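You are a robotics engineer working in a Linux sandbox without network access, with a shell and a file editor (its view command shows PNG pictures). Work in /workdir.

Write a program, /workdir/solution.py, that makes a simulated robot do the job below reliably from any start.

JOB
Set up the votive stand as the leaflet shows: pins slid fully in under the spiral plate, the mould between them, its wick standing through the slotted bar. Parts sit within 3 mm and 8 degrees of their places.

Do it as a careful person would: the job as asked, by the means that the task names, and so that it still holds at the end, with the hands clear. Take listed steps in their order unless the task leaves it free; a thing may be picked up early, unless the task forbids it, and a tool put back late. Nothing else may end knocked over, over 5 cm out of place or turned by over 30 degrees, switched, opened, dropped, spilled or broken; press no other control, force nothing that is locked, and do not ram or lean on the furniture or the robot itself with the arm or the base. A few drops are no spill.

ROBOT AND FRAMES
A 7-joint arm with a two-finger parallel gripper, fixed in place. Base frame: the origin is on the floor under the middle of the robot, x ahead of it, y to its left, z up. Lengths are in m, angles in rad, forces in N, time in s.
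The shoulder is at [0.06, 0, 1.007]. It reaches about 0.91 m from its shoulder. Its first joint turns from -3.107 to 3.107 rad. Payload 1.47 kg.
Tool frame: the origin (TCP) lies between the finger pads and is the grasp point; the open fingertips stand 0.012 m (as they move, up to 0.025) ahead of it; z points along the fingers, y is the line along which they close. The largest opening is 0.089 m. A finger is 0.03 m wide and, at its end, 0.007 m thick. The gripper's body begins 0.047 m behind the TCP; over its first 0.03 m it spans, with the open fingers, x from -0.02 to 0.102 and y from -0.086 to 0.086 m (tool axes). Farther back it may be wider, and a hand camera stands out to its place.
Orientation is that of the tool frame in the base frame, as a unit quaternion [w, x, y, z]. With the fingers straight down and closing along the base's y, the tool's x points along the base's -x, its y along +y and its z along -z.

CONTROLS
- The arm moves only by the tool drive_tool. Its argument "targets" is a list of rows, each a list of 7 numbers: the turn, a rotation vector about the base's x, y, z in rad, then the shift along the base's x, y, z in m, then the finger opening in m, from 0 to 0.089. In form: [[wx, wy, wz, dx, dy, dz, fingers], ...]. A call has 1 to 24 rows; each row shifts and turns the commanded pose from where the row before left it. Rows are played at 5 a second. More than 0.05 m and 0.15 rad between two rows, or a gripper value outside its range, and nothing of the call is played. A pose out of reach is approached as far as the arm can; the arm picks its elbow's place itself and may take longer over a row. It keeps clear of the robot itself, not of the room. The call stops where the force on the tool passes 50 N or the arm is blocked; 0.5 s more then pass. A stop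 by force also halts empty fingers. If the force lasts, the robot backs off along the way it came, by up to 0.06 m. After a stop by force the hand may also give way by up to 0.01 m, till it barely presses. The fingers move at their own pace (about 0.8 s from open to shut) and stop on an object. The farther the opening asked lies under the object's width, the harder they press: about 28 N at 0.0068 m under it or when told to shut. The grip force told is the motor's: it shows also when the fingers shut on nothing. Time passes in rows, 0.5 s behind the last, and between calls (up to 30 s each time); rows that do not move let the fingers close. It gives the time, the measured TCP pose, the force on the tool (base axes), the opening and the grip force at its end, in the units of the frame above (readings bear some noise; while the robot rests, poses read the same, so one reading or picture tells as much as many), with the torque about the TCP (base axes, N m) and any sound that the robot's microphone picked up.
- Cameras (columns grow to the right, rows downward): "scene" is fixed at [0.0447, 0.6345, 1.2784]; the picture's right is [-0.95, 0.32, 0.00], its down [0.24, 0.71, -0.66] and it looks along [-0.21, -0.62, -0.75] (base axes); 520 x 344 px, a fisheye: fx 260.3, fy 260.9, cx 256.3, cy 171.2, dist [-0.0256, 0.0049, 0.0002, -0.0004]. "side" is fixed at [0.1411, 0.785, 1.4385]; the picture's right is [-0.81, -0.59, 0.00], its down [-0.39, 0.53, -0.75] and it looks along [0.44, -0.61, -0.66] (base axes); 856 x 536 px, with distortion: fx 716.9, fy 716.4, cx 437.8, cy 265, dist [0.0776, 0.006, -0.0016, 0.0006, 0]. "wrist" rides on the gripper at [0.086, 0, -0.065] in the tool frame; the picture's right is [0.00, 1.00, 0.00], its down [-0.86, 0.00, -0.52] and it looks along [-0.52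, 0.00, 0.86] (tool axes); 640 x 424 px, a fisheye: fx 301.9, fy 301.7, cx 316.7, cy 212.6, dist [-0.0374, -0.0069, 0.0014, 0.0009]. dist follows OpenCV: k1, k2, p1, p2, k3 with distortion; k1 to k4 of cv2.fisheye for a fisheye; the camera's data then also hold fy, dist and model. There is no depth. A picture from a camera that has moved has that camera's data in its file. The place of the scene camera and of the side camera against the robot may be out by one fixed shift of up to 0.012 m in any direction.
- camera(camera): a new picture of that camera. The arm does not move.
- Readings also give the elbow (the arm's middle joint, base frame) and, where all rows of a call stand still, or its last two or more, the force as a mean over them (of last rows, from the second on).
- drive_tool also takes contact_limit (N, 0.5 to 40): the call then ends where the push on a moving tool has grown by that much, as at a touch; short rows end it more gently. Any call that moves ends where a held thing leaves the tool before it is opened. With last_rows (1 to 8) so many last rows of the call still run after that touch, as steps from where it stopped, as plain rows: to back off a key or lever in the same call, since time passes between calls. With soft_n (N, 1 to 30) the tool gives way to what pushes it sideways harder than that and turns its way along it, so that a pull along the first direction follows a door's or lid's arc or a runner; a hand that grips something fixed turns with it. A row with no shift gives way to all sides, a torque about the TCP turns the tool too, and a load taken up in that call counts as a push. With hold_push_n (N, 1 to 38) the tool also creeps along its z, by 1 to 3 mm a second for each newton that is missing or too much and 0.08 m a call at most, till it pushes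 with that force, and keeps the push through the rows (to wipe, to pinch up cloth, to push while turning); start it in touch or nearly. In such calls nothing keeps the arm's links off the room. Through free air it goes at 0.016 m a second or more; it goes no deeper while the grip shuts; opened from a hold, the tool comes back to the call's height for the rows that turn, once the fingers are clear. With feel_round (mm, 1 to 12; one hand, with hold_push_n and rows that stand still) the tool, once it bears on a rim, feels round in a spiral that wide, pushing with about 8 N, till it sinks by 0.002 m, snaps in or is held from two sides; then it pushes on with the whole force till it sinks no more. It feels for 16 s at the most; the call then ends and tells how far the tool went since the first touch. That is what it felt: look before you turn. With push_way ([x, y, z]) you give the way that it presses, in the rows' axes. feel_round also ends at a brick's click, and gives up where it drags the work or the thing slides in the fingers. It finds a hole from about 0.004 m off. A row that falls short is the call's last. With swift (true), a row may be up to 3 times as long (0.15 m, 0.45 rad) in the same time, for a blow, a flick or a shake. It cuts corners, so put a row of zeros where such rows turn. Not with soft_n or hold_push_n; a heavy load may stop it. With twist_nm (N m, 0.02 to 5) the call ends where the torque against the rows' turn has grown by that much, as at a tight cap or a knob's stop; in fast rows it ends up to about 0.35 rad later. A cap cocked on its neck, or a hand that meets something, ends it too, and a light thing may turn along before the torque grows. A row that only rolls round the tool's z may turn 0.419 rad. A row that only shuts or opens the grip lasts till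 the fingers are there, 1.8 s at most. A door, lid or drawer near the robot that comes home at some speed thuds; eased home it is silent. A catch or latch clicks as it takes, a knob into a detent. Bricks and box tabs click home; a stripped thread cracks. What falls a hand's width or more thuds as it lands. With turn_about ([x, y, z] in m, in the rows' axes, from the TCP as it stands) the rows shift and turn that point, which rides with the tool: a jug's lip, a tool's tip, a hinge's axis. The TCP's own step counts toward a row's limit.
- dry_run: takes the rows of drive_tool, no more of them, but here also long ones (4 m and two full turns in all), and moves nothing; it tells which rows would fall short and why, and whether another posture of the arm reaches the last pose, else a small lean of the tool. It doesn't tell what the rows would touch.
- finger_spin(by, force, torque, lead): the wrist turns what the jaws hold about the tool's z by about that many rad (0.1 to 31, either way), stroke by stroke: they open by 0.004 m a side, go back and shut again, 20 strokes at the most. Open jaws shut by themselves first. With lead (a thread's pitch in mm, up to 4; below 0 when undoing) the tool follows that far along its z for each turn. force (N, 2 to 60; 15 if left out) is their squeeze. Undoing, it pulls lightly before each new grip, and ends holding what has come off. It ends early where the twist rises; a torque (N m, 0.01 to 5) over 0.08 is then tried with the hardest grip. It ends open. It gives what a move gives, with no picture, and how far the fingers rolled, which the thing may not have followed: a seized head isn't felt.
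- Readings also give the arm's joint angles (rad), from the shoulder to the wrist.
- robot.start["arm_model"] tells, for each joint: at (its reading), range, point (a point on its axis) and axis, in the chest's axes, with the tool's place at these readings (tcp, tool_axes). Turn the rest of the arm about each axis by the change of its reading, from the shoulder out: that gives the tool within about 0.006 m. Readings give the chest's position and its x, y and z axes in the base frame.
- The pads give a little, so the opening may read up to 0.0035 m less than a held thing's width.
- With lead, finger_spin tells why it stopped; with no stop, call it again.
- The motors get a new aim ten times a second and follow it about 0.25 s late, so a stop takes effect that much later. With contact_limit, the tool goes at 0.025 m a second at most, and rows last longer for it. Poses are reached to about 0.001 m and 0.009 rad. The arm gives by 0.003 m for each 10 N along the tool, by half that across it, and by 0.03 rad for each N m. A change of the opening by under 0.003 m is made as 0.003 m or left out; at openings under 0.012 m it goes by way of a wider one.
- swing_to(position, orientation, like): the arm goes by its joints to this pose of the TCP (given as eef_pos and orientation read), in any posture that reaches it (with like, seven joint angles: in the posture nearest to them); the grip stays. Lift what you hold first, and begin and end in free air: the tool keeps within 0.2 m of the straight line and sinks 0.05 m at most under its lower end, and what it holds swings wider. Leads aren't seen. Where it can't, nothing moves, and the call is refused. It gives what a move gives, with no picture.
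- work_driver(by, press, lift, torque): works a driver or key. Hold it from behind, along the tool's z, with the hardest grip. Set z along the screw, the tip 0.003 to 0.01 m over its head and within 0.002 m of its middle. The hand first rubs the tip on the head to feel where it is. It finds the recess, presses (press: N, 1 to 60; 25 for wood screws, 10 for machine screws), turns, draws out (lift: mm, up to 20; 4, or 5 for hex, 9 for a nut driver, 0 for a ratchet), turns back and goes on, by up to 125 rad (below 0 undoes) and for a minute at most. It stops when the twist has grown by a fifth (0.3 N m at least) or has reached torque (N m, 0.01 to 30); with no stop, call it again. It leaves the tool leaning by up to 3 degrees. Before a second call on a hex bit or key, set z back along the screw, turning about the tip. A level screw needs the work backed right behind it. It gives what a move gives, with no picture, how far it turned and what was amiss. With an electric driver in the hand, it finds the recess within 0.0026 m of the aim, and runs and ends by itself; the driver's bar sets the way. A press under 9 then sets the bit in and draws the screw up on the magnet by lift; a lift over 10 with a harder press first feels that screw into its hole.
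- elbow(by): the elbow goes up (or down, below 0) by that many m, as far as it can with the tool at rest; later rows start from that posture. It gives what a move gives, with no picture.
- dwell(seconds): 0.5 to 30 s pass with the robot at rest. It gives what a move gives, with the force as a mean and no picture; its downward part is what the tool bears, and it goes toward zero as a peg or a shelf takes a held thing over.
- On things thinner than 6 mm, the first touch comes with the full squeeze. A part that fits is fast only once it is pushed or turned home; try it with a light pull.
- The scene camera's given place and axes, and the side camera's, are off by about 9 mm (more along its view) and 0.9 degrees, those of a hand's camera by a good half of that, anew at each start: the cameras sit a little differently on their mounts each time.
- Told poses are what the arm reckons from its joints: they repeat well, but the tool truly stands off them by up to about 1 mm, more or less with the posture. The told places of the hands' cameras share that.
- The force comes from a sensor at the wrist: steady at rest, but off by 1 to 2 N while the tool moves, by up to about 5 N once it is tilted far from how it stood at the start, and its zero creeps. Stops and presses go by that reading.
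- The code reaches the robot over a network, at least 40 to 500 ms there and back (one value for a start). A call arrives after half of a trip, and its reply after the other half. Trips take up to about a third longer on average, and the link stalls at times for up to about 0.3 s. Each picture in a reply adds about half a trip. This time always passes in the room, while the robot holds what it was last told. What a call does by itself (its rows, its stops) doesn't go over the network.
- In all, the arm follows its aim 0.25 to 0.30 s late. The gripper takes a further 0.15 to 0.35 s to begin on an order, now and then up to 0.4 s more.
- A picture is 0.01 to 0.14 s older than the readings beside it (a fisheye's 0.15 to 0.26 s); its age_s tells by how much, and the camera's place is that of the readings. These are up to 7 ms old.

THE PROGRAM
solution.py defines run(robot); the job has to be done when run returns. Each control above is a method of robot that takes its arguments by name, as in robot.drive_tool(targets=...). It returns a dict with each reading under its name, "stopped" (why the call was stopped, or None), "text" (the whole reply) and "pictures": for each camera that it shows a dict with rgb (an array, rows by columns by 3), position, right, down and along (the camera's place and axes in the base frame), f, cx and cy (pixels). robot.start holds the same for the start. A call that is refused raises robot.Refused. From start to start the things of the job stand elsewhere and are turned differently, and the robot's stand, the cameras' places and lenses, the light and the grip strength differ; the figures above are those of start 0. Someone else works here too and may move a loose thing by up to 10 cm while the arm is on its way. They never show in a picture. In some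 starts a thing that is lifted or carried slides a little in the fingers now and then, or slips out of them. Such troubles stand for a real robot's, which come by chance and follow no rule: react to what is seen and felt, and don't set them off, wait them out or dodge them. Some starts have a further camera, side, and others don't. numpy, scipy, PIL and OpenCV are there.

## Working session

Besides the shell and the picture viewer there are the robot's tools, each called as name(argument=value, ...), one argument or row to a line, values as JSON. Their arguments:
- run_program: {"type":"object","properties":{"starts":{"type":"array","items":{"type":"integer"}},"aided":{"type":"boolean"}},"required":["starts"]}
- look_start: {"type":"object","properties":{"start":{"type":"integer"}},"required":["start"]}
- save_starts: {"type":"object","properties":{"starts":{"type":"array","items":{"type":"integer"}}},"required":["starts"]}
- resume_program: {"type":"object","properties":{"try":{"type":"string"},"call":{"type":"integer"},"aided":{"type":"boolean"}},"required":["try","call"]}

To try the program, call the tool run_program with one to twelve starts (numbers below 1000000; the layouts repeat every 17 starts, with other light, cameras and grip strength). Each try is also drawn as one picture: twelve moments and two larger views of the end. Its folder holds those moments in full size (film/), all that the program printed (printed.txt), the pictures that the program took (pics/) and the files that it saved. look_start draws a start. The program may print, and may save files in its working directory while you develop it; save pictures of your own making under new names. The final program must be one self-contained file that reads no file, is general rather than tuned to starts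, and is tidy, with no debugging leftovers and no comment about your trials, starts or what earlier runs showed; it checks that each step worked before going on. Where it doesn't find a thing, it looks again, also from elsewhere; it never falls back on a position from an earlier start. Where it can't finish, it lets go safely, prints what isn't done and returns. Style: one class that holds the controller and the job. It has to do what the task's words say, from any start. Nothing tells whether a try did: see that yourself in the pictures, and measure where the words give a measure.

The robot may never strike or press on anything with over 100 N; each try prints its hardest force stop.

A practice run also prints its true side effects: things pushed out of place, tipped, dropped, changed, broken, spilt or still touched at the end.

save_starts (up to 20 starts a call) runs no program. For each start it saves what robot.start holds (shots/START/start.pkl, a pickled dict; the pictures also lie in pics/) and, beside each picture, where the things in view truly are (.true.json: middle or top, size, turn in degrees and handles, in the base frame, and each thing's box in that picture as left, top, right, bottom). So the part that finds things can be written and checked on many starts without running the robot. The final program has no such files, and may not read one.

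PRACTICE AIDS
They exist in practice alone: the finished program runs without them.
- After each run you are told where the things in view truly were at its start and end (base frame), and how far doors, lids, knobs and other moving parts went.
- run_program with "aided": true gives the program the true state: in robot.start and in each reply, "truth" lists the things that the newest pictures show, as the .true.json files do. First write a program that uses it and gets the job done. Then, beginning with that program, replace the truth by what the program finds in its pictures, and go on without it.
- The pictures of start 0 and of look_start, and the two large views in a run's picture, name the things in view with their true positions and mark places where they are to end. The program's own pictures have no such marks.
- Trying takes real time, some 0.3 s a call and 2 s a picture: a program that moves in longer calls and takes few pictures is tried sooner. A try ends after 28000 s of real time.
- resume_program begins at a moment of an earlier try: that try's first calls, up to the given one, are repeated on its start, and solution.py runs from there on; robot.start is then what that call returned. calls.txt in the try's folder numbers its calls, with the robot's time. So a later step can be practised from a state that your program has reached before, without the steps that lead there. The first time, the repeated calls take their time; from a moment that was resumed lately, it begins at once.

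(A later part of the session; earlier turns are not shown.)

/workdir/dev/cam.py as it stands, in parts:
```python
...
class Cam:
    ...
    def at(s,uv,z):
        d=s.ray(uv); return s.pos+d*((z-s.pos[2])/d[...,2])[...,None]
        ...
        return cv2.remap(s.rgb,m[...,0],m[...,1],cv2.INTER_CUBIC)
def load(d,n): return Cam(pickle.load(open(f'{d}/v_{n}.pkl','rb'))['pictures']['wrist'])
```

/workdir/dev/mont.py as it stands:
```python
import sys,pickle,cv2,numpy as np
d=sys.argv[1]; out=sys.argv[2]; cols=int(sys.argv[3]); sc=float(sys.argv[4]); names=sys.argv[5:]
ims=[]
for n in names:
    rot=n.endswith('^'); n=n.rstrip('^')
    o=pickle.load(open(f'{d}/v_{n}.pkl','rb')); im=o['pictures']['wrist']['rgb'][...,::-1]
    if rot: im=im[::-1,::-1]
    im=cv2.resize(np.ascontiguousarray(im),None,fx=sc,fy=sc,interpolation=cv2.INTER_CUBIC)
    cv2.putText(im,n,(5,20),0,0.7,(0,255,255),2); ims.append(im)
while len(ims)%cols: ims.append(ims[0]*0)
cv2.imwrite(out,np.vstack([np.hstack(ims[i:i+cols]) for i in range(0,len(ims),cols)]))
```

View /tmp/a.png

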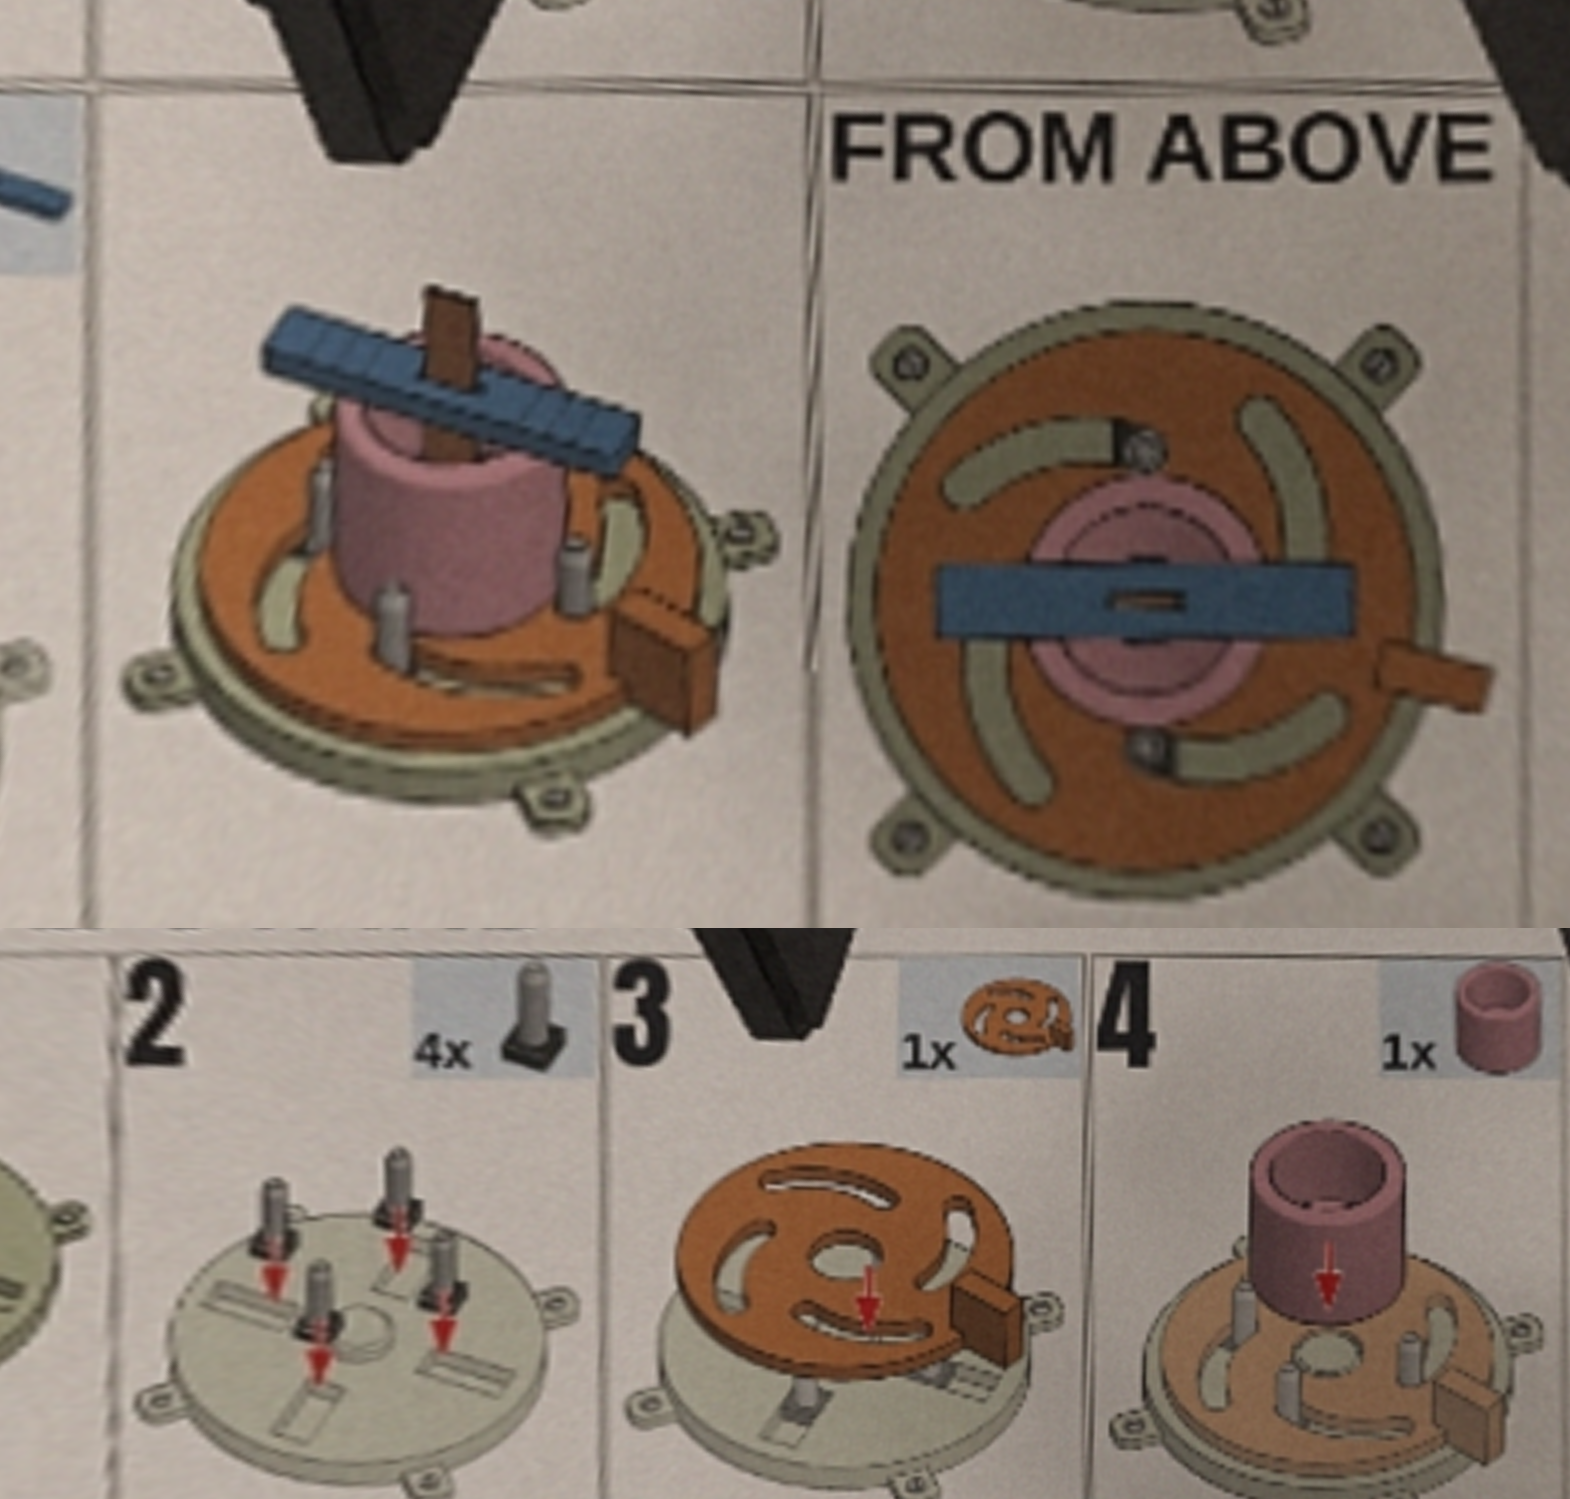

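```bash
cd /workdir; cat > dev/ctl.py <<'EOF'
import numpy as np, pickle
from scipy.spatial.transform import Rotation as Rot
def Rz(a): return Rot.from_rotvec([0,0,a]).as_matrix()
def Ry(a): return Rot.from_rotvec([0,a,0]).as_matrix()
def Rx(a): return Rot.from_rotvec([a,0,0]).as_matrix()
def q2R(q): return Rot.from_quat([q[1],q[2],q[3],q[0]]).as_matrix()
def ori(psi,th): return Rz(np.radians(psi))@Ry(-np.radians(th))@np.diag([1.,-1,-1])
class C:
    def __init__(s,robot):
        s.r=robot; s.last=robot.start; s.g=0.089; s.psi=180.; s.th=0.
    @property
    def p(s): return np.array(s.last['eef_pos'])
    @property
    def R(s): return q2R(s.last['orientation'])
    def move(s,p=None,psi=None,th=None,g=None,step=0.04,quiet=False,**kw):
        p=s.p if p is None else np.array(p,float)
        psi=s.psi if psi is None else psi; th=s.th if th is None else th
        if g is not None: s.g=g
        d=p-s.p
        n=int(max(1,np.ceil(np.linalg.norm(d)/step),np.ceil(np.radians(np.hypot(psi-s.psi,th-s.th))/0.13)))
        R=s.R; rows=[]
        for i in range(1,n+1):
            Rn=ori(s.psi+(psi-s.psi)*i/n,s.th+(th-s.th)*i/n)
            rows.append([float(x) for x in [*Rot.from_matrix(Rn@R.T).as_rotvec(),*(d/n),s.g]]); R=Rn
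        while rows:
            s.last=s.r.drive_tool(targets=rows[:24],**kw); rows=rows[24:]
        s.psi=psi; s.th=th
        e=s.p-p; er=Rot.from_matrix(s.R@ori(psi,th).T).as_rotvec()
        if not quiet: print('move',np.round(p,4),psi,th,'err',np.round(e*1e3,1),np.round(np.degrees(er),2),s.last['stopped'],s.last['time'],s.last['ft_force'],s.last['grip_width'])
        if np.linalg.norm(e)>0.004: print(s.last['text'])
        return s.last
    def snap(s,name):
        s.last=s.r.dwell(seconds=0.5)
        o=s.r.camera(camera='wrist'); o['read']={k:v for k,v in s.last.items() if k!='pictures'}
        pickle.dump(o,open(f'v_{name}.pkl','wb'))
        return o
    def look(s,name,target,dist,psi,th,g=None):
        R=ori(psi,th)
        al=R@np.array([-0.516,0,0.857])
        cam=np.array(target)-dist*al
        p=cam-R@np.array([0.086,0,-0.065])
        s.move(p,psi,th,g); return s.snap(name)
EOF
cat > /tmp/t.py <<'EOF'
import sys; sys.path.insert(0,'/workdir/dev')
from cam import *
c=load('/workdir/runs/002_start0','basetop')
print(c.at(np.array([657/1.5,390/1.5]),0.736))
EOF
python3 /tmp/t.py
cat dev/ctl.py > solution.py; cat >> solution.py <<'EOF'
def run(robot):
    c=C(robot)
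    B=[0.60,0.15,0.73]
    c.move([0.45,0.15,0.95],90,0); c.snap('over90')
    c.move([0.45,0.15,0.95],0,0); c.snap('over0')
    c.move([0.45,0.15,0.95],0,31); c.snap('over0t')
    for psi,th,d in [(0,31,0.22),(0,31,0.15),(0,0,0.18),(60,0,0.18),(120,0,0.18),(170,0,0.15),(170,31,0.17),(90,31,0.17),(-60,0,0.19),(-90,31,0.21),(-120,0,0.19)]:
        c.look(f'base_{psi}_{th}_{int(d*100)}',B,d,psi,th)
    P=[0.438,-0.042,0.725]
    c.move([0.45,0,0.88])
    for psi,th,d in [(-120,0,0.15),(-60,0,0.15),(0,31,0.15),(0,0,0.15),(60,0,0.15),(120,0,0.15),(150,31,0.15)]:
        c.look(f'plate_{psi}_{th}_{int(d*100)}',P,d,psi,th)
    c.move([0.45,0.1,0.88])
    P=[0.461,0.308,0.725]
    for psi,th,d in [(150,0,0.14),(90,0,0.14),(90,31,0.16),(30,0,0.14),(-30,0,0.14)]:
        c.look(f'pin_{psi}_{th}_{int(d*100)}',P,d,psi,th)
    c.move([0.5,0.3,0.88],90,0)
    P=[0.659,0.286,0.75]
    for psi,th,d in [(170,0,0.14),(110,0,0.14),(30,31,0.15),(30,15,0.15)]:
        c.look(f'mould_{psi}_{th}_{int(d*100)}',P,d,psi,th)
    c.move([0.6,0.1,0.9],90,0)
    P=[0.672,0.025,0.77]
    for psi,th,d in [(150,0,0.15),(90,0,0.15),(90,31,0.17),(-90,0,0.15),(-150,0,0.15)]:
        c.look(f'wick_{psi}_{th}_{int(d*100)}',P,d,psi,th)
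    P=[0.672,-0.085,0.735]
    for psi,th,d in [(-170,0,0.125),(-90,0,0.125),(-90,31,0.145),(-170,-20,0.125)]:
        c.look(f'bar_{psi}_{th}_{int(d*100)}',P,d,psi,th)
    c.move([0.45,0.0,0.90],0,0)
    for g in [0.089,0.07,0.054,0.03,0.016,0.008,0.0]:
        c.move(g=g); c.move(); c.snap(f'g{int(g*1000)}')
    print(robot.camera(camera='side').keys())
    print(robot.dry_run(targets=[[0,0,0,0.4,0,0,0.05]]))
    print(robot.dry_run(targets=[[0,0,0,0.1,0,0,0.05]]))
EOF
```

```text
[0.58849733 0.29915849 0.736     ]
```

run_program(
  starts=[14],
)

```text
start 14: the program ran to its end; ended at 176 s after 154 calls; force stops 0; side effects: none; picture: runs/003_start14/film.png
truly, at the start (base frame, m): sliding pin middle [0.465, 0.269, 0.736], turned -68.0 degrees; sliding pin middle [0.406, 0.209, 0.736], turned -178.0 degrees; sliding pin middle [0.437, 0.225, 0.736], turned -176.0 degrees; sliding pin middle [0.461, 0.308, 0.736], turned -60.0 degrees; spiral plate middle [0.436, -0.034, 0.733], turned 108.0 degrees; votive mould middle [0.659, 0.286, 0.745], turned 82.0 degrees; short wooden wick middle [0.672, 0.025, 0.763], turned -90.0 degrees; slotted bar middle [0.672, -0.085, 0.735], turned -90.0 degrees; weight pin middle [0.532, 0.58, 0.754], turned 90.0 degrees
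truly, at the end (base frame, m): sliding pin middle [0.465, 0.269, 0.736], turned -68.0 degrees; sliding pin middle [0.406, 0.209, 0.736], turned -178.0 degrees; sliding pin middle [0.437, 0.225, 0.736], turned -176.0 degrees; sliding pin middle [0.461, 0.308, 0.736], turned -60.0 degrees; spiral plate middle [0.436, -0.034, 0.733], turned 108.0 degrees; votive mould middle [0.659, 0.286, 0.745], turned 82.0 degrees; short wooden wick middle [0.692, -0.009, 0.732], turned -151.0 degrees; slotted bar middle [0.672, -0.085, 0.735], turned -90.0 degrees; votive stand leaflet middle [0.821, 0.229, 0.848], turned -87.0 degrees
70 0 err [-0.4  0.1 -0.3] [ 0.12 -0.1   0.33] None 135.8 [0.2, -0.6, 0.5] 0.0888
move [ 0.672  -0.0635  0.7771] -90 0 err [-0.5 -0.1  0.1] [ 0.16  0.16 -0.  ] None 139.8 [0.4, -0.4, 0.2] 0.0888
move [ 0.672  -0.0449  0.78  ] -90 31 err [0.9 0.6 0.3] [-0.36 -0.13  0.12] None 142.7 [0.2, -0.8, 0.9] 0.0888
move [ 0.6777 -0.084   0.7819] -170 -20 err [ 0.4  0.4 -0.5] [-0.06  0.22  0.13] None 147.1 [0.4, -0.2, 0.8] 0.0888
move [0.45 0.   0.9 ] 0 0 err [-0.2 -0.9 -1.3] [ 0.23 -0.11  0.  ] None 153.4 [0.1, -0.2, 0.4] 0.0888
move [ 0.4498 -0.0009  0.8987] 0 0 err [ 0.1 -0.1  0. ] [-0.34  0.   -0.11] None 154.2 [-0.1, -0.1, 0.3] 0.0888
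move [ 0.4499 -0.001   0.8987] 0 0 err [-0.1 -0.1  0. ] [ 0.34  0.   -0.11] None 155.0 [0.2, -0.3, 0.1] 0.0888
move [ 0.4498 -0.0012  0.8987] 0 0 err [0. 0. 0.] [ 0.23  0.   -0.11] None 157.5 [0.3, -0.4, 0.0] 0.0699
move [ 0.4498 -0.0012  0.8987] 0 0 err [0.1 0.  0. ] [-0.34  0.   -0.11] None 158.3 [0.1, 0.0, 0.5] 0.0699
move [ 0.4498 -0.0011  0.8987] 0 0 err [ 0.  -0.1 -0.1] [0.23 0.   0.34] None 160.8 [-0.1, -0.4, 0.5] 0.0541
move [ 0.4498 -0.0012  0.8986] 0 0 err [0.1 0.  0.1] [-0.34  0.   -0.23] None 161.6 [0.1, -0.5, 0.1] 0.0541
move [ 0.4499 -0.0011  0.8986] 0 0 err [ 0.  -0.1  0. ] [ 0.23  0.   -0.11] None 164.2 [-0.2, 0.0, 0.2] 0.0299
move [ 0.4499 -0.0012  0.8986] 0 0 err [0.  0.  0.1] [ 0.23  0.   -0.11] None 164.9 [-0.4, -0.3, 0.3] 0.0299
move [ 0.4499 -0.0012  0.8986] 0 0 err [0.  0.1 0. ] [-0.34  0.    0.34] None 167.4 [0.3, -0.3, 0.5] 0.0161
move [ 0.4499 -0.0011  0.8986] 0 0 err [ 0.  -0.2  0. ] [ 0.23  0.   -0.23] None 168.2 [0.4, 0.1, 0.0] 0.0161
move [ 0.4499 -0.0012  0.8986] 0 0 err [0. 0. 0.] [-0.34  0.   -0.11] None 170.8 [0.0, -0.4, 0.4] 0.008
move [ 0.4499 -0.0012  0.8986] 0 0 err [0. 0. 0.] [ 0.23  0.   -0.11] None 171.6 [0.1, -0.5, -0.2] 0.008
move [ 0.4499 -0.0013  0.8986] 0 0 err [0.  0.1 0. ] [ 0.23  0.   -0.11] None 174.1 [0.1, -0.3, -0.1] 0.0
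move [ 0.4499 -0.0012  0.8986] 0 0 err [0.  0.1 0. ] [-0.34  0.    0.34] None 174.9 [0.3, -0.2, -0.1] 0.0
dict_keys(['stopped', 'text', 'taken', 'pictures'])
{'stopped': None, 'text': 'would fall short: row 1 (row 1: the arm is stretched; short by 0.081 m and 0.0 rad; no clear posture reaches the last pose from here)', 'would fall short': 'row 1 (row 1: the arm is stretched; short by 0.081 m and 0.0 rad; no clear posture reaches the last pose from here)', 'pictures': {}}
{'stopped': None, 'text': 'every row is in reach', 'every row is in reach': '', 'pictures': {}}
```

```bash
cd /workdir; head -c 5000 runs/003_start14/printed.txt | cut -c1-120; python3 dev/mont.py runs/003_start14 /tmp/a.png 3 1 wick_150_0_15 wick_90_0_15 wick_90_31_17 wick_-90_0_15 wick_-150_0_15 bar_-170_0_12 bar_-90_0_12 bar_-90_31_14 bar_-170_-20_12
```

```text
move [0.45 0.15 0.95] 90 0 err [-0.5  0.6 -0.2] [0.08 0.08 0.16] None 3.4 [0.0, -0.2, 0.4] 0.0888
move [0.45 0.15 0.95] 0 0 err [-0.1  1.3 -0.2] [ 0.11 -0.11 -0.23] None 7.8 [0.4, -0.2, 0.5] 0.0888
move [0.45 0.15 0.95] 0 31 err [-0.7 -0.2  0. ] [-0.05  0.15 -0.25] None 10.6 [0.1, -0.1, 1.2] 0.0888
move [0.56   0.15   0.8501] 0 31 err [ 0.4  0.3 -0.6] [-0.14  0.04  0.08] None 13.1 [0.5, -0.2, 1.1] 0.0888
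move [0.5599 0.15   0.78  ] 0 31 err [ 0.2 -0.5 -0.5] [-0.05  0.04 -0.25] None 15.4 [0.2, -0.2, 0.5] 0.0888
move [0.6069 0.15   0.8193] 0 0 err [-0.6  0.2 -0.1] [0.46 0.46 0.11] None 18.2 [0.2, -0.4, 0.0] 0.0888
move [0.6034 0.156  0.8193] 60 0 err [0.2 1.4 0.9] [ 0.03 -0.51  0.16] None 21.7 [0.4, -0.6, 0.7] 0.0888
move [0.5966 0.156  0.8193] 120 0 err [-0.9 -0.4 -0.2] [ 0.   0.  -0.1] None 25.3 [0.2, 0.2, 0.5] 0.0888
move [0.6085 0.1485 0.7936] 170 0 err [0.2 0.4 0.1] [0.01 0.11 0.13] None 28.4 [0.4, -0.3, 0.5] 0.0888
move [0.6395 0.143  0.8001] 170 31 err [-1.5 -0.  -1. ] [-0.07 -0.16  0.37] None 31.6 [0.1, -1.0, -0.6] 0.0888
move [0.6    0.1099 0.8001] 90 31 err [ 1.1 -0.9  0.1] [-0.08 -0.06 -0.1 ] None 35.7 [0.0, -0.3, 0.6] 0.0888
move [0.606  0.1396 0.8278] -60 0 err [-0.9  0.4 -0. ] [-0.11 -0.2   0.1 ] None 41.7 [-0.1, -0.1, 0.4] 0.0888
move [0.6    0.19   0.8401] -90 31 err [ 0.6 -0.  -0.1] [ 0.33 -0.24 -0.27] None 44.7 [0.5, -0.6, 0.9] 0.0888
move [0.594  0.1396 0.8278] -120 0 err [-0.6  0.4 -0.1] [-0.27  0.24 -0.16] None 47.6 [0.1, -0.4, 0.8] 0.0888
move [0.45 0.   0.88] -120 0 err [-0.9  0.2 -1.2] [ 0.27 -0.24  0.  ] None 50.7 [0.5, -0.7, 0.6] 0.0888
move [ 0.4423 -0.0346  0.7886] -120 0 err [ 0.5 -0.1  0.6] [0.24 0.27 0.1 ] None 51.9 [0.0, -1.0, 0.1] 0.0888
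move [ 0.4337 -0.0346  0.7886] -60 0 err [ 0.2  0.5 -0.6] [-0.26  0.02  0.25] None 55.5 [0.0, -0.5, 0.4] 0.0888
move [ 0.3979 -0.042   0.775 ] 0 31 err [-0.2  0.1  0.7] [ 0.11 -0.1   0.03] None 61.0 [-0.2, -0.3, 1.1] 0.0888
move [ 0.4294 -0.042   0.7886] 0 0 err [-0.2 -0.3 -0.5] [-0.46  0.    0.  ] None 63.8 [0.1, -0.6, 0.3] 0.0888
move [ 0.4337 -0.0494  0.7886] 60 0 err [-0.2  0.4  0.5] [0.2  0.11 0.16] None 67.4 [0.2, -0.1, 0.8] 0.0888
move [ 0.4423 -0.0494  0.7886] 120 0 err [ 0.9  0.2 -0.3] [ 0.1  -0.06  0.1 ] None 71.0 [0.4, -0.5, 1.2] 0.0888
move [ 0.4727 -0.0621  0.775 ] 150 31 err [0.2 0.6 0.2] [-0.04 -0.04  0.43] None 73.9 [-0.1, -0.9, -0.2] 0.0888
move [0.45 0.1  0.88] 150 31 err [-0.6  1.2 -0.5] [-0.12 -0.13  0.21] None 76.7 [-0.2, -0.7, 0.2] 0.0888
move [0.4729 0.3011 0.78  ] 150 0 err [ 0.5 -0.9  0. ] [ 0.34  0.38 -0.27] None 78.5 [0.0, -0.4, 0.4] 0.0888
move [0.461  0.2942 0.78  ] 90 0 err [-0.6 -0.2  0. ] [-0.16  0.16 -0.16] None 82.0 [0.2, -0.6, 0.6] 0.0888
move [0.461  0.2679 0.785 ] 90 31 err [-0.3  0.6  0.3] [-0.08  0.06  0.1 ] None 84.8 [-0.2, -0.2, 0.0] 0.0888
move [0.4491 0.3011 0.78  ] 30 0 err [-0.1  0.1 -0.1] [-0.22 -0.06 -0.34] None 88.5 [0.6, 0.1, 0.3] 0.0888
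move [0.4491 0.3149 0.78  ] -30 0 err [ 0.6 -0.4  0.2] [ 0.14  0.08 -0.13] None 92.1 [0.6, 0.2, 0.9] 0.0888
move [0.5  0.3  0.88] 90 0 err [ 0.  -0.2  0.2] [ 0.24 -0.24  0.  ] None 97.3 [0.1, -0.2, 0.7] 0.0888
move [0.6726 0.2836 0.805 ] 170 0 err [-0.3  0.3  0. ] [-0.32  0.26  0.13] None 100.1 [0.2, -0.1, 0.4] 0.0888
move [0.6637 0.2731 0.805 ] 110 0 err [-0.2 -0.5 -0.6] [ 0.06 -0.32  0.11] None 103.6 [0.3, -0.1, 0.1] 0.0888
move [0.6243 0.2659 0.8   ] 30 31 err [-0.1 -0.4  0.4] [ 0.15  0.09 -0.27] None 107.8 [-0.3, 0.5, 1.1] 0.0888
move [0.6376 0.2736 0.8092] 30 15 err [ 0.4  0.1 -0.2] [0.11 0.03 0.19] None 110.1 [0.0, 0.4, 0.5] 0.0888
move [0.6 0.1 0.9] 90 0 err [-0.2  0.6 -0.1] [-0.16 -0.16  0.16] None 113.7 [0.4, -0.5, 0.4] 0.0888
move [0.6794 0.0207 0.8336] 150 0 err [ 0.9 -1.   0.2] [ 0.03  0.11 -0.27] None 116.1 [0.1, -0.6, 1.0] 0.0888
move [0.672  0.0164 0.8336] 90 0 err [-0.1  0.5 -0.3] [-0.08  0.08  0.  ] None 119.7 [0.2, -0.3, 0.5] 0.0888
move [ 0.672  -0.0151  0.8401] 90 31 err [0.9 1.5 0.7] [ 0.1  -0.12  0.13] None 122.4 [0.1, 0.2, 0.6] 0.0888
move [0.672  0.0336 0.8336] -90 0 err [ 0.6 -1.5 -0.2] [-0.16  0.16 -0.  ] None 129.8 [-0.2, -0.4, 0.4] 0.0888
move [0.6794 0.0293 0.8336] -150 0 err [ 0.4  0.6 -1.1] [-0.19 -0.17 -0.45] None 133.3 [0.1, -0.7, 0.6] 0.0888
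move [ 0.6932 -0.0813  0.7771] -170 0 err [-0.4  0.1 -0.3] [ 0.12 -0.1   0.33] None 135.8 [0.2, -0.6, 0.5] 0.0888
move [ 0.672  -0.0635  0.7771] -90 0 err [-0.5 -0.1  0.1] [ 0.16  0.16 -0.  ] None 139.8 [0.4, -0.4, 0.2] 0.0888
move [ 0.672  -0.0449  0.78  ] -90 31 err [0.9 0.6 0.3] [-0.36 -0.13  0.12] None 142.7 [0.2, -0.8, 0.9] 0.0888
move [ 0.6777 -0.084   0.7819] -170 -20 err [ 0.4  0.4 -0.5] [-0.06  0.22  0.13] None 147.1 [0.4, -0.2, 0.8] 0.0888
move [0.45 0.   0.9 ] 0 0 err [-0.2 -0.9 -1.3] [ 0.23 -0.11  0.  ] None 153.4 [0.1, -0.2, 0.4] 0.0888
move [ 0.4498 -0.0009  0.8987] 0 0 err [ 0.1 -0.1  0. ] [-0.34  0.   -0.11] None 154.2 [-0.1, -0.1, 0.3] 0.0888
move [ 0.4499 -0.001   0.8987] 0 0 err [-0.1 -0.1  0. ] [ 0.34  0.   -0.11] None 155.0 [0.2, -0.3, 0.1] 0.0888
move [ 0.4498 -0.0012  
```

View /tmp/a.png

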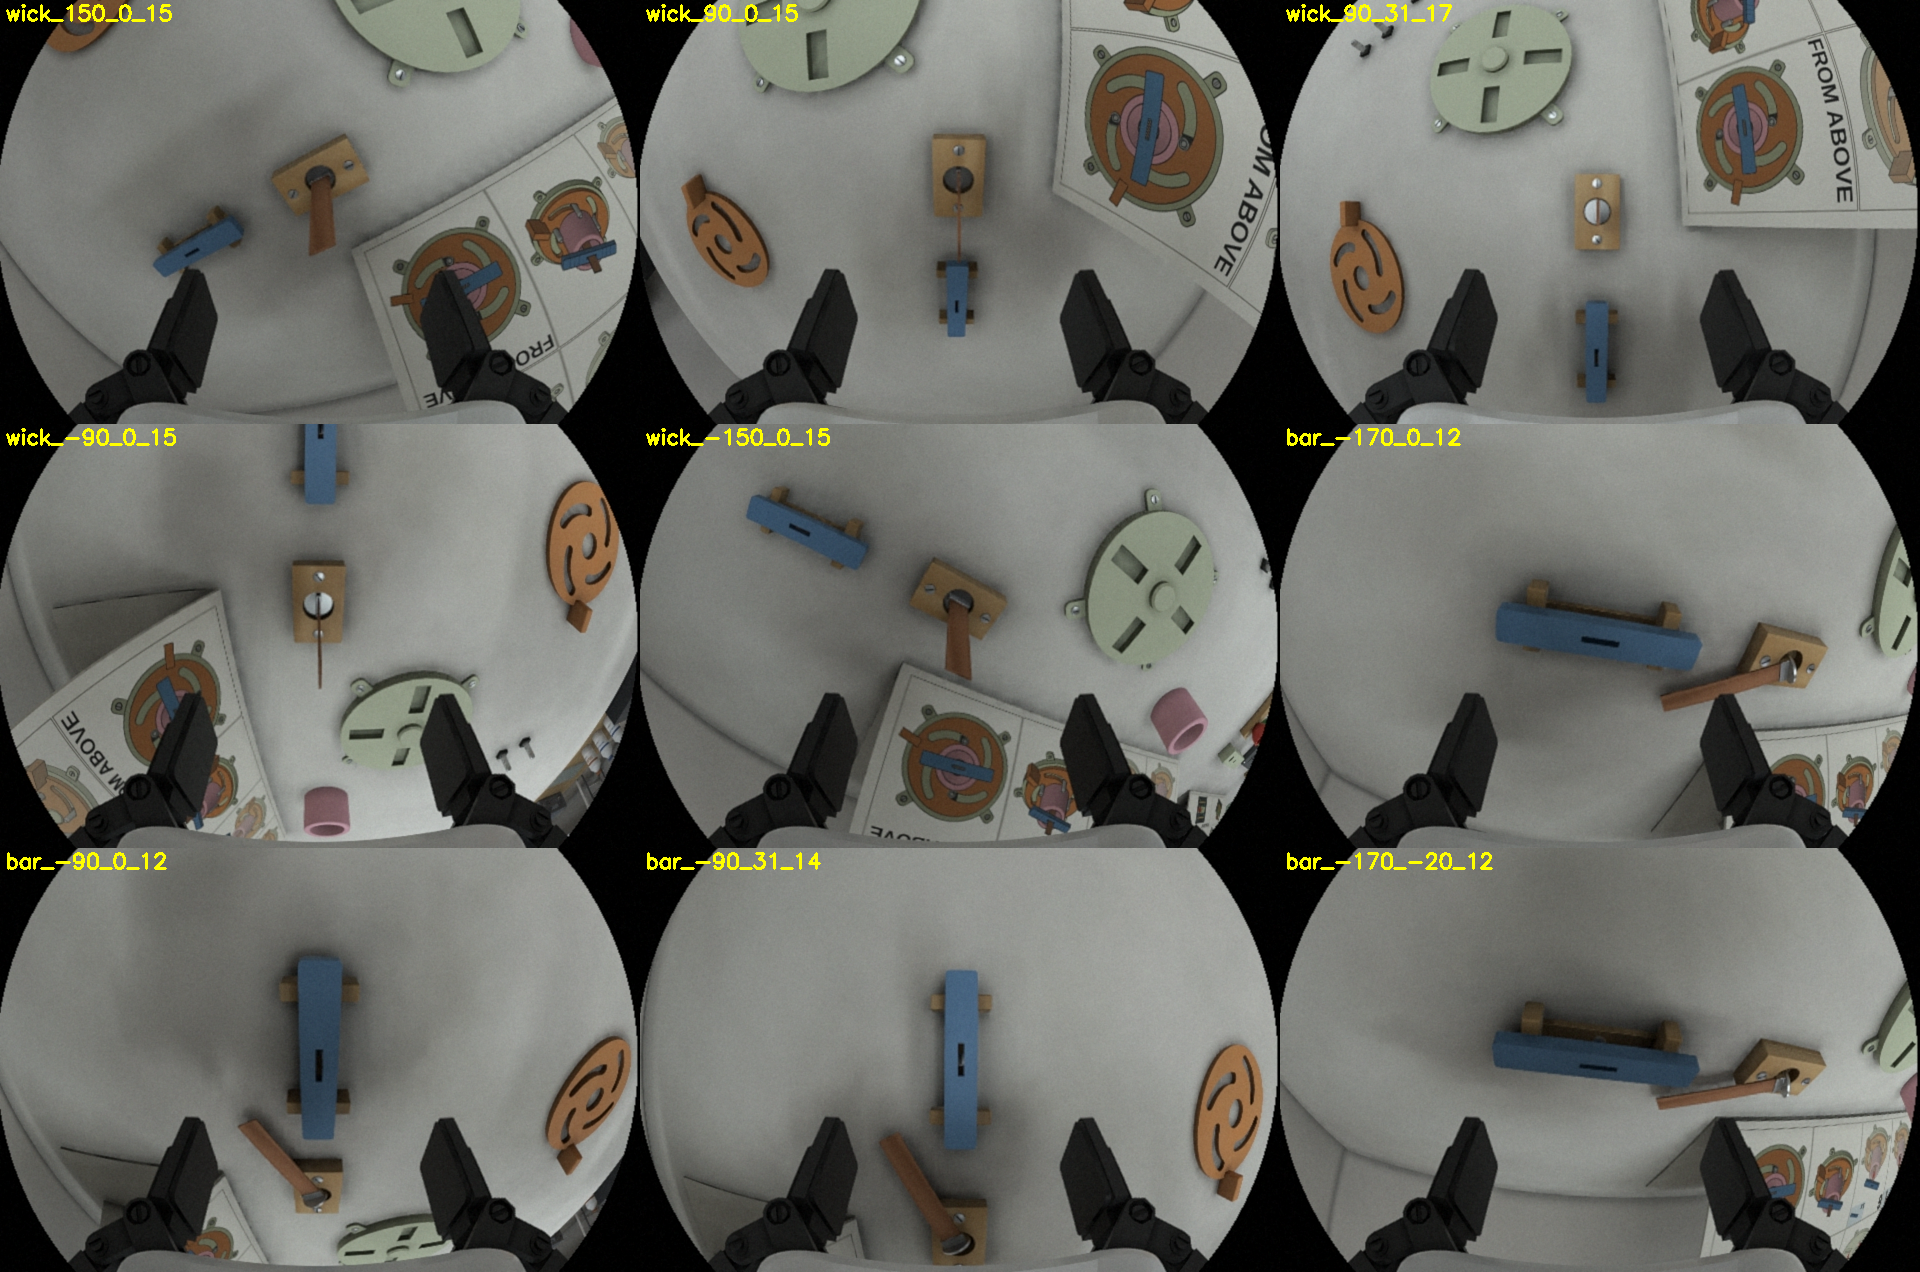

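```bash
cd /workdir; python3 dev/mont.py runs/003_start14 /tmp/a.png 3 1 over90 over0 over0t base_0_31_15 base_170_0_15 plate_0_31_15 pin_90_0_14 pin_90_31_16 mould_170_0_14 mould_30_31_15 g8 g0
```

```text
(no output)
```

View /tmp/a.png

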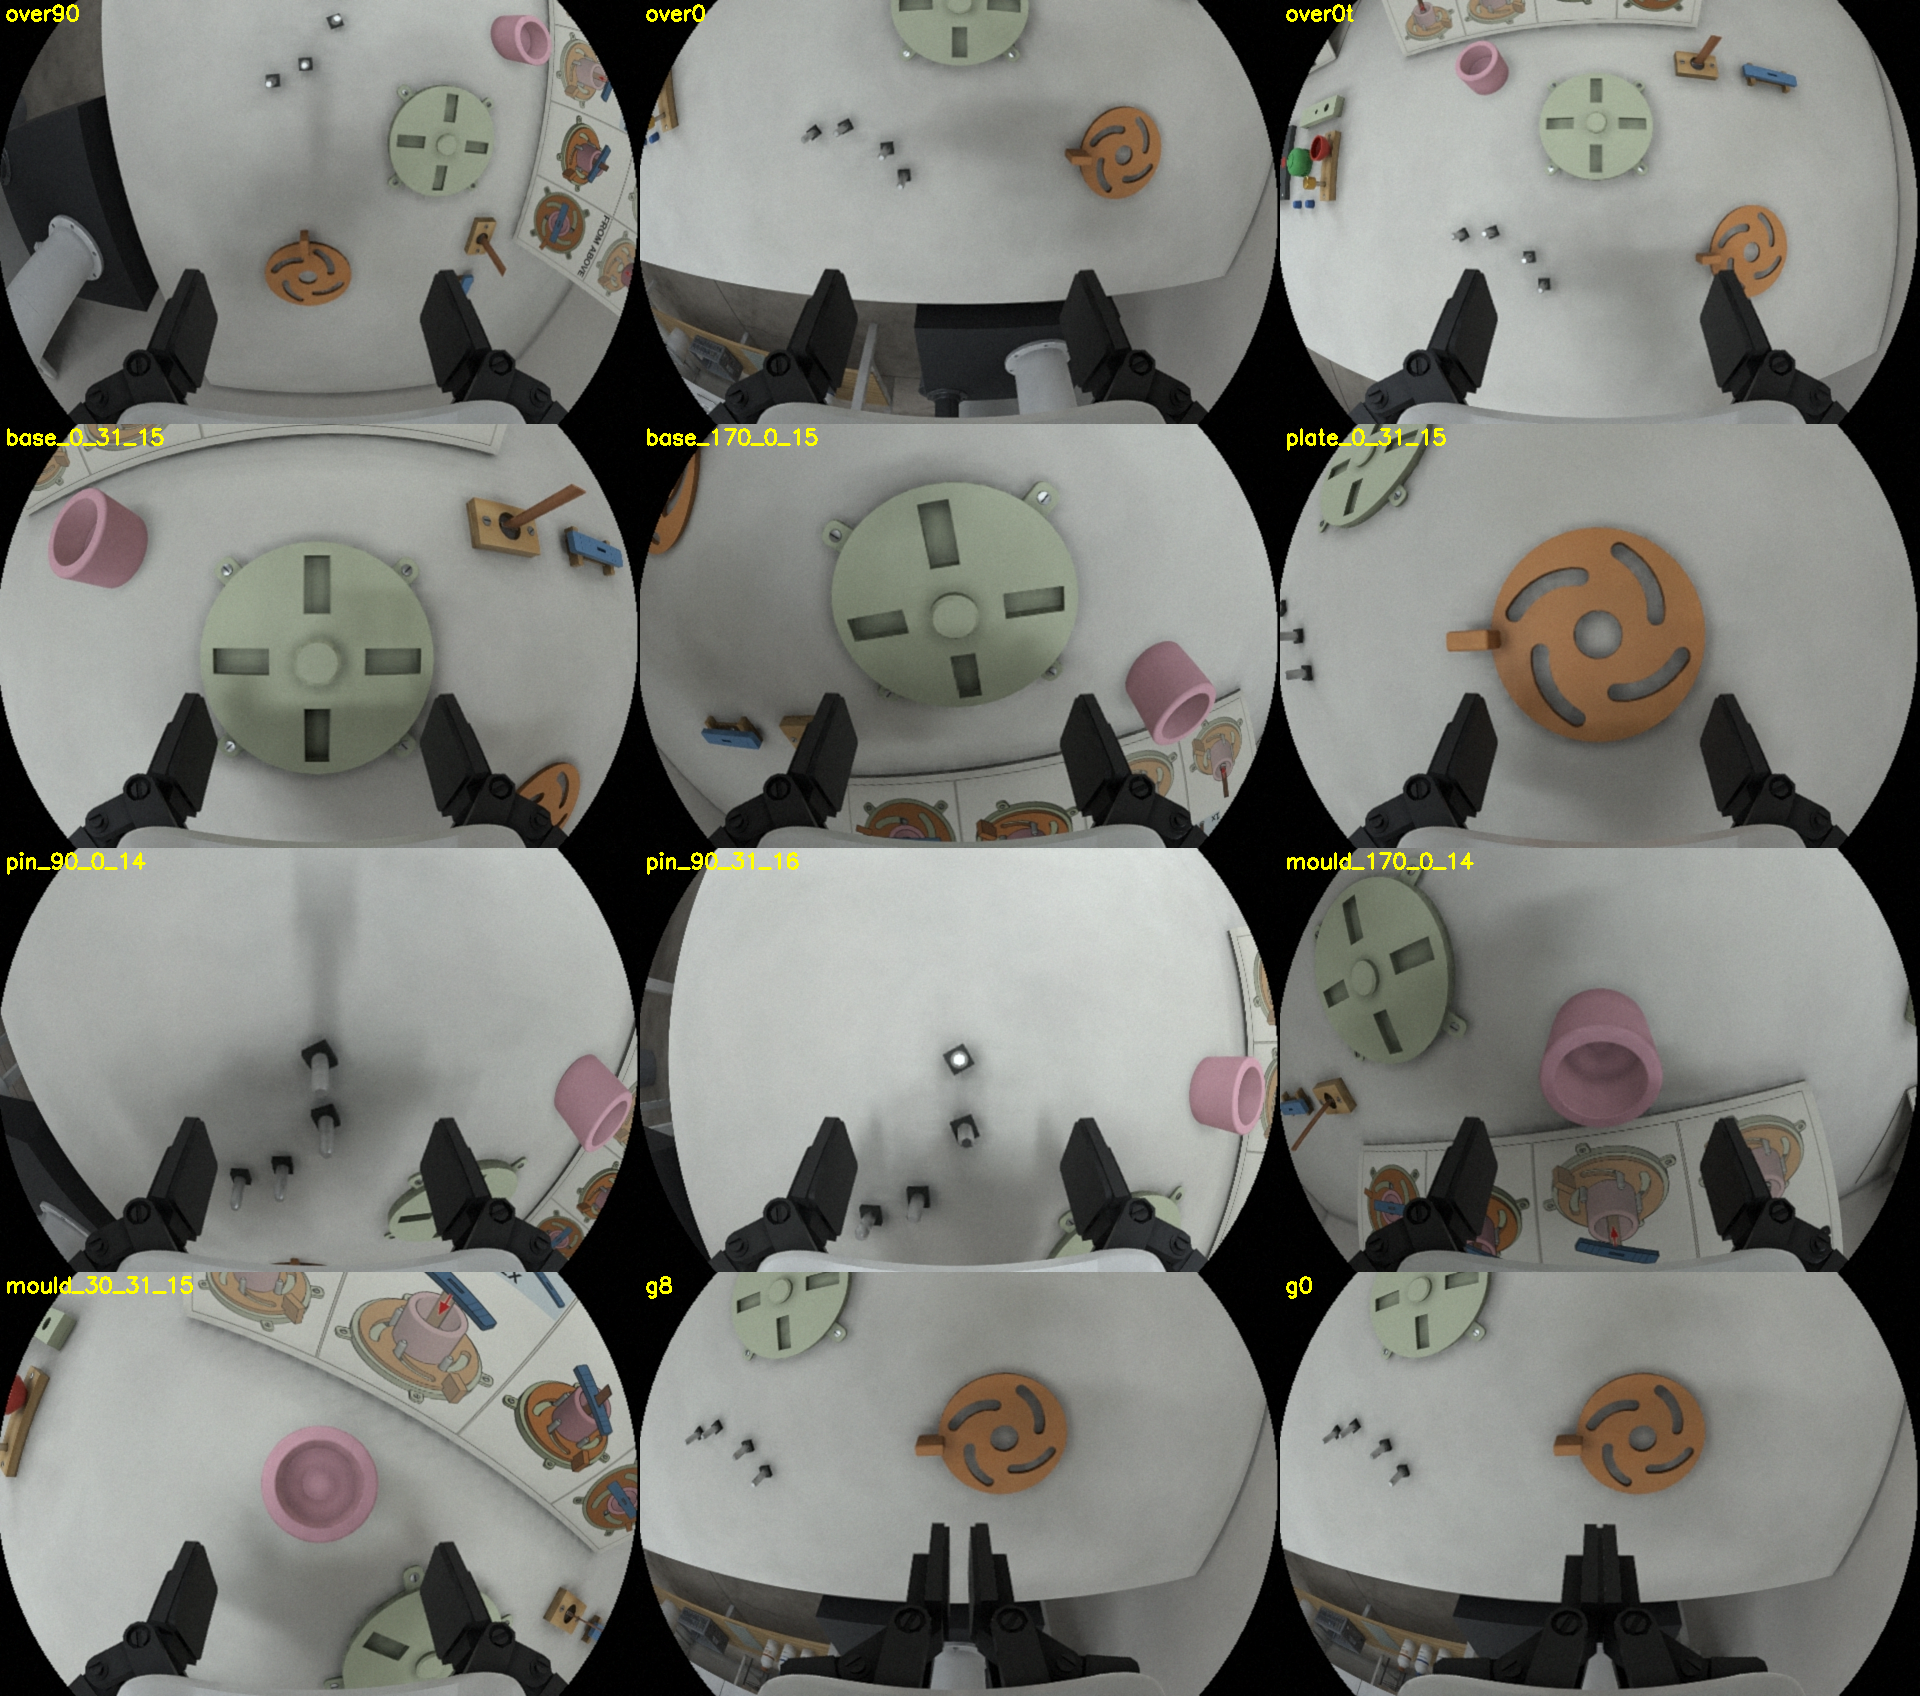

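```bash
cd /workdir; cat > dev/crop.py <<'EOF'
import sys,pickle,cv2,numpy as np
# crop.py dir out cols size  name:u:v:half ...
d=sys.argv[1]; out=sys.argv[2]; cols=int(sys.argv[3]); S=int(sys.argv[4]); ims=[]
for a in sys.argv[5:]:
    n,u,v,h=a.split(':'); u,v,h=int(u),int(v),int(h)
    if n[0].isdigit(): im=cv2.imread(f'{d}/pics/{n}_wrist.png')
    else: im=pickle.load(open(f'{d}/v_{n}.pkl','rb'))['pictures']['wrist']['rgb'][...,::-1]
    im=cv2.copyMakeBorder(np.ascontiguousarray(im),200,200,200,200,0)[v+200-h:v+200+h,u+200-h:u+200+h]
    im=cv2.resize(im,(S,S),interpolation=cv2.INTER_CUBIC)
    im=(255*(im/255.)**0.75).astype(np.uint8)
    cv2.putText(im,n,(5,20),0,0.6,(0,255,255),1); ims.append(im)
while len(ims)%cols: ims.append(ims[0]*0)
cv2.imwrite(out,np.vstack([np.hstack(ims[i:i+cols]) for i in range(0,len(ims),cols)]))
EOF
python3 dev/crop.py runs/003_start14 /tmp/a.png 4 450 base_170_0_15:310:150:80 pin_90_0_14:320:250:65 pin_90_31_16:320:245:55 pin_30_0_14:320:220:40 mould_30_31_15:320:212:65 mould_170_0_14:320:210:75 wick_150_0_15:320:195:65 wick_90_31_17:318:212:45 bar_-170_-20_12:320:200:110 bar_-90_31_14:320:212:50 plate_60_0_15:250:170:130 g8:320:320:90
```

```text
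(no output)
```

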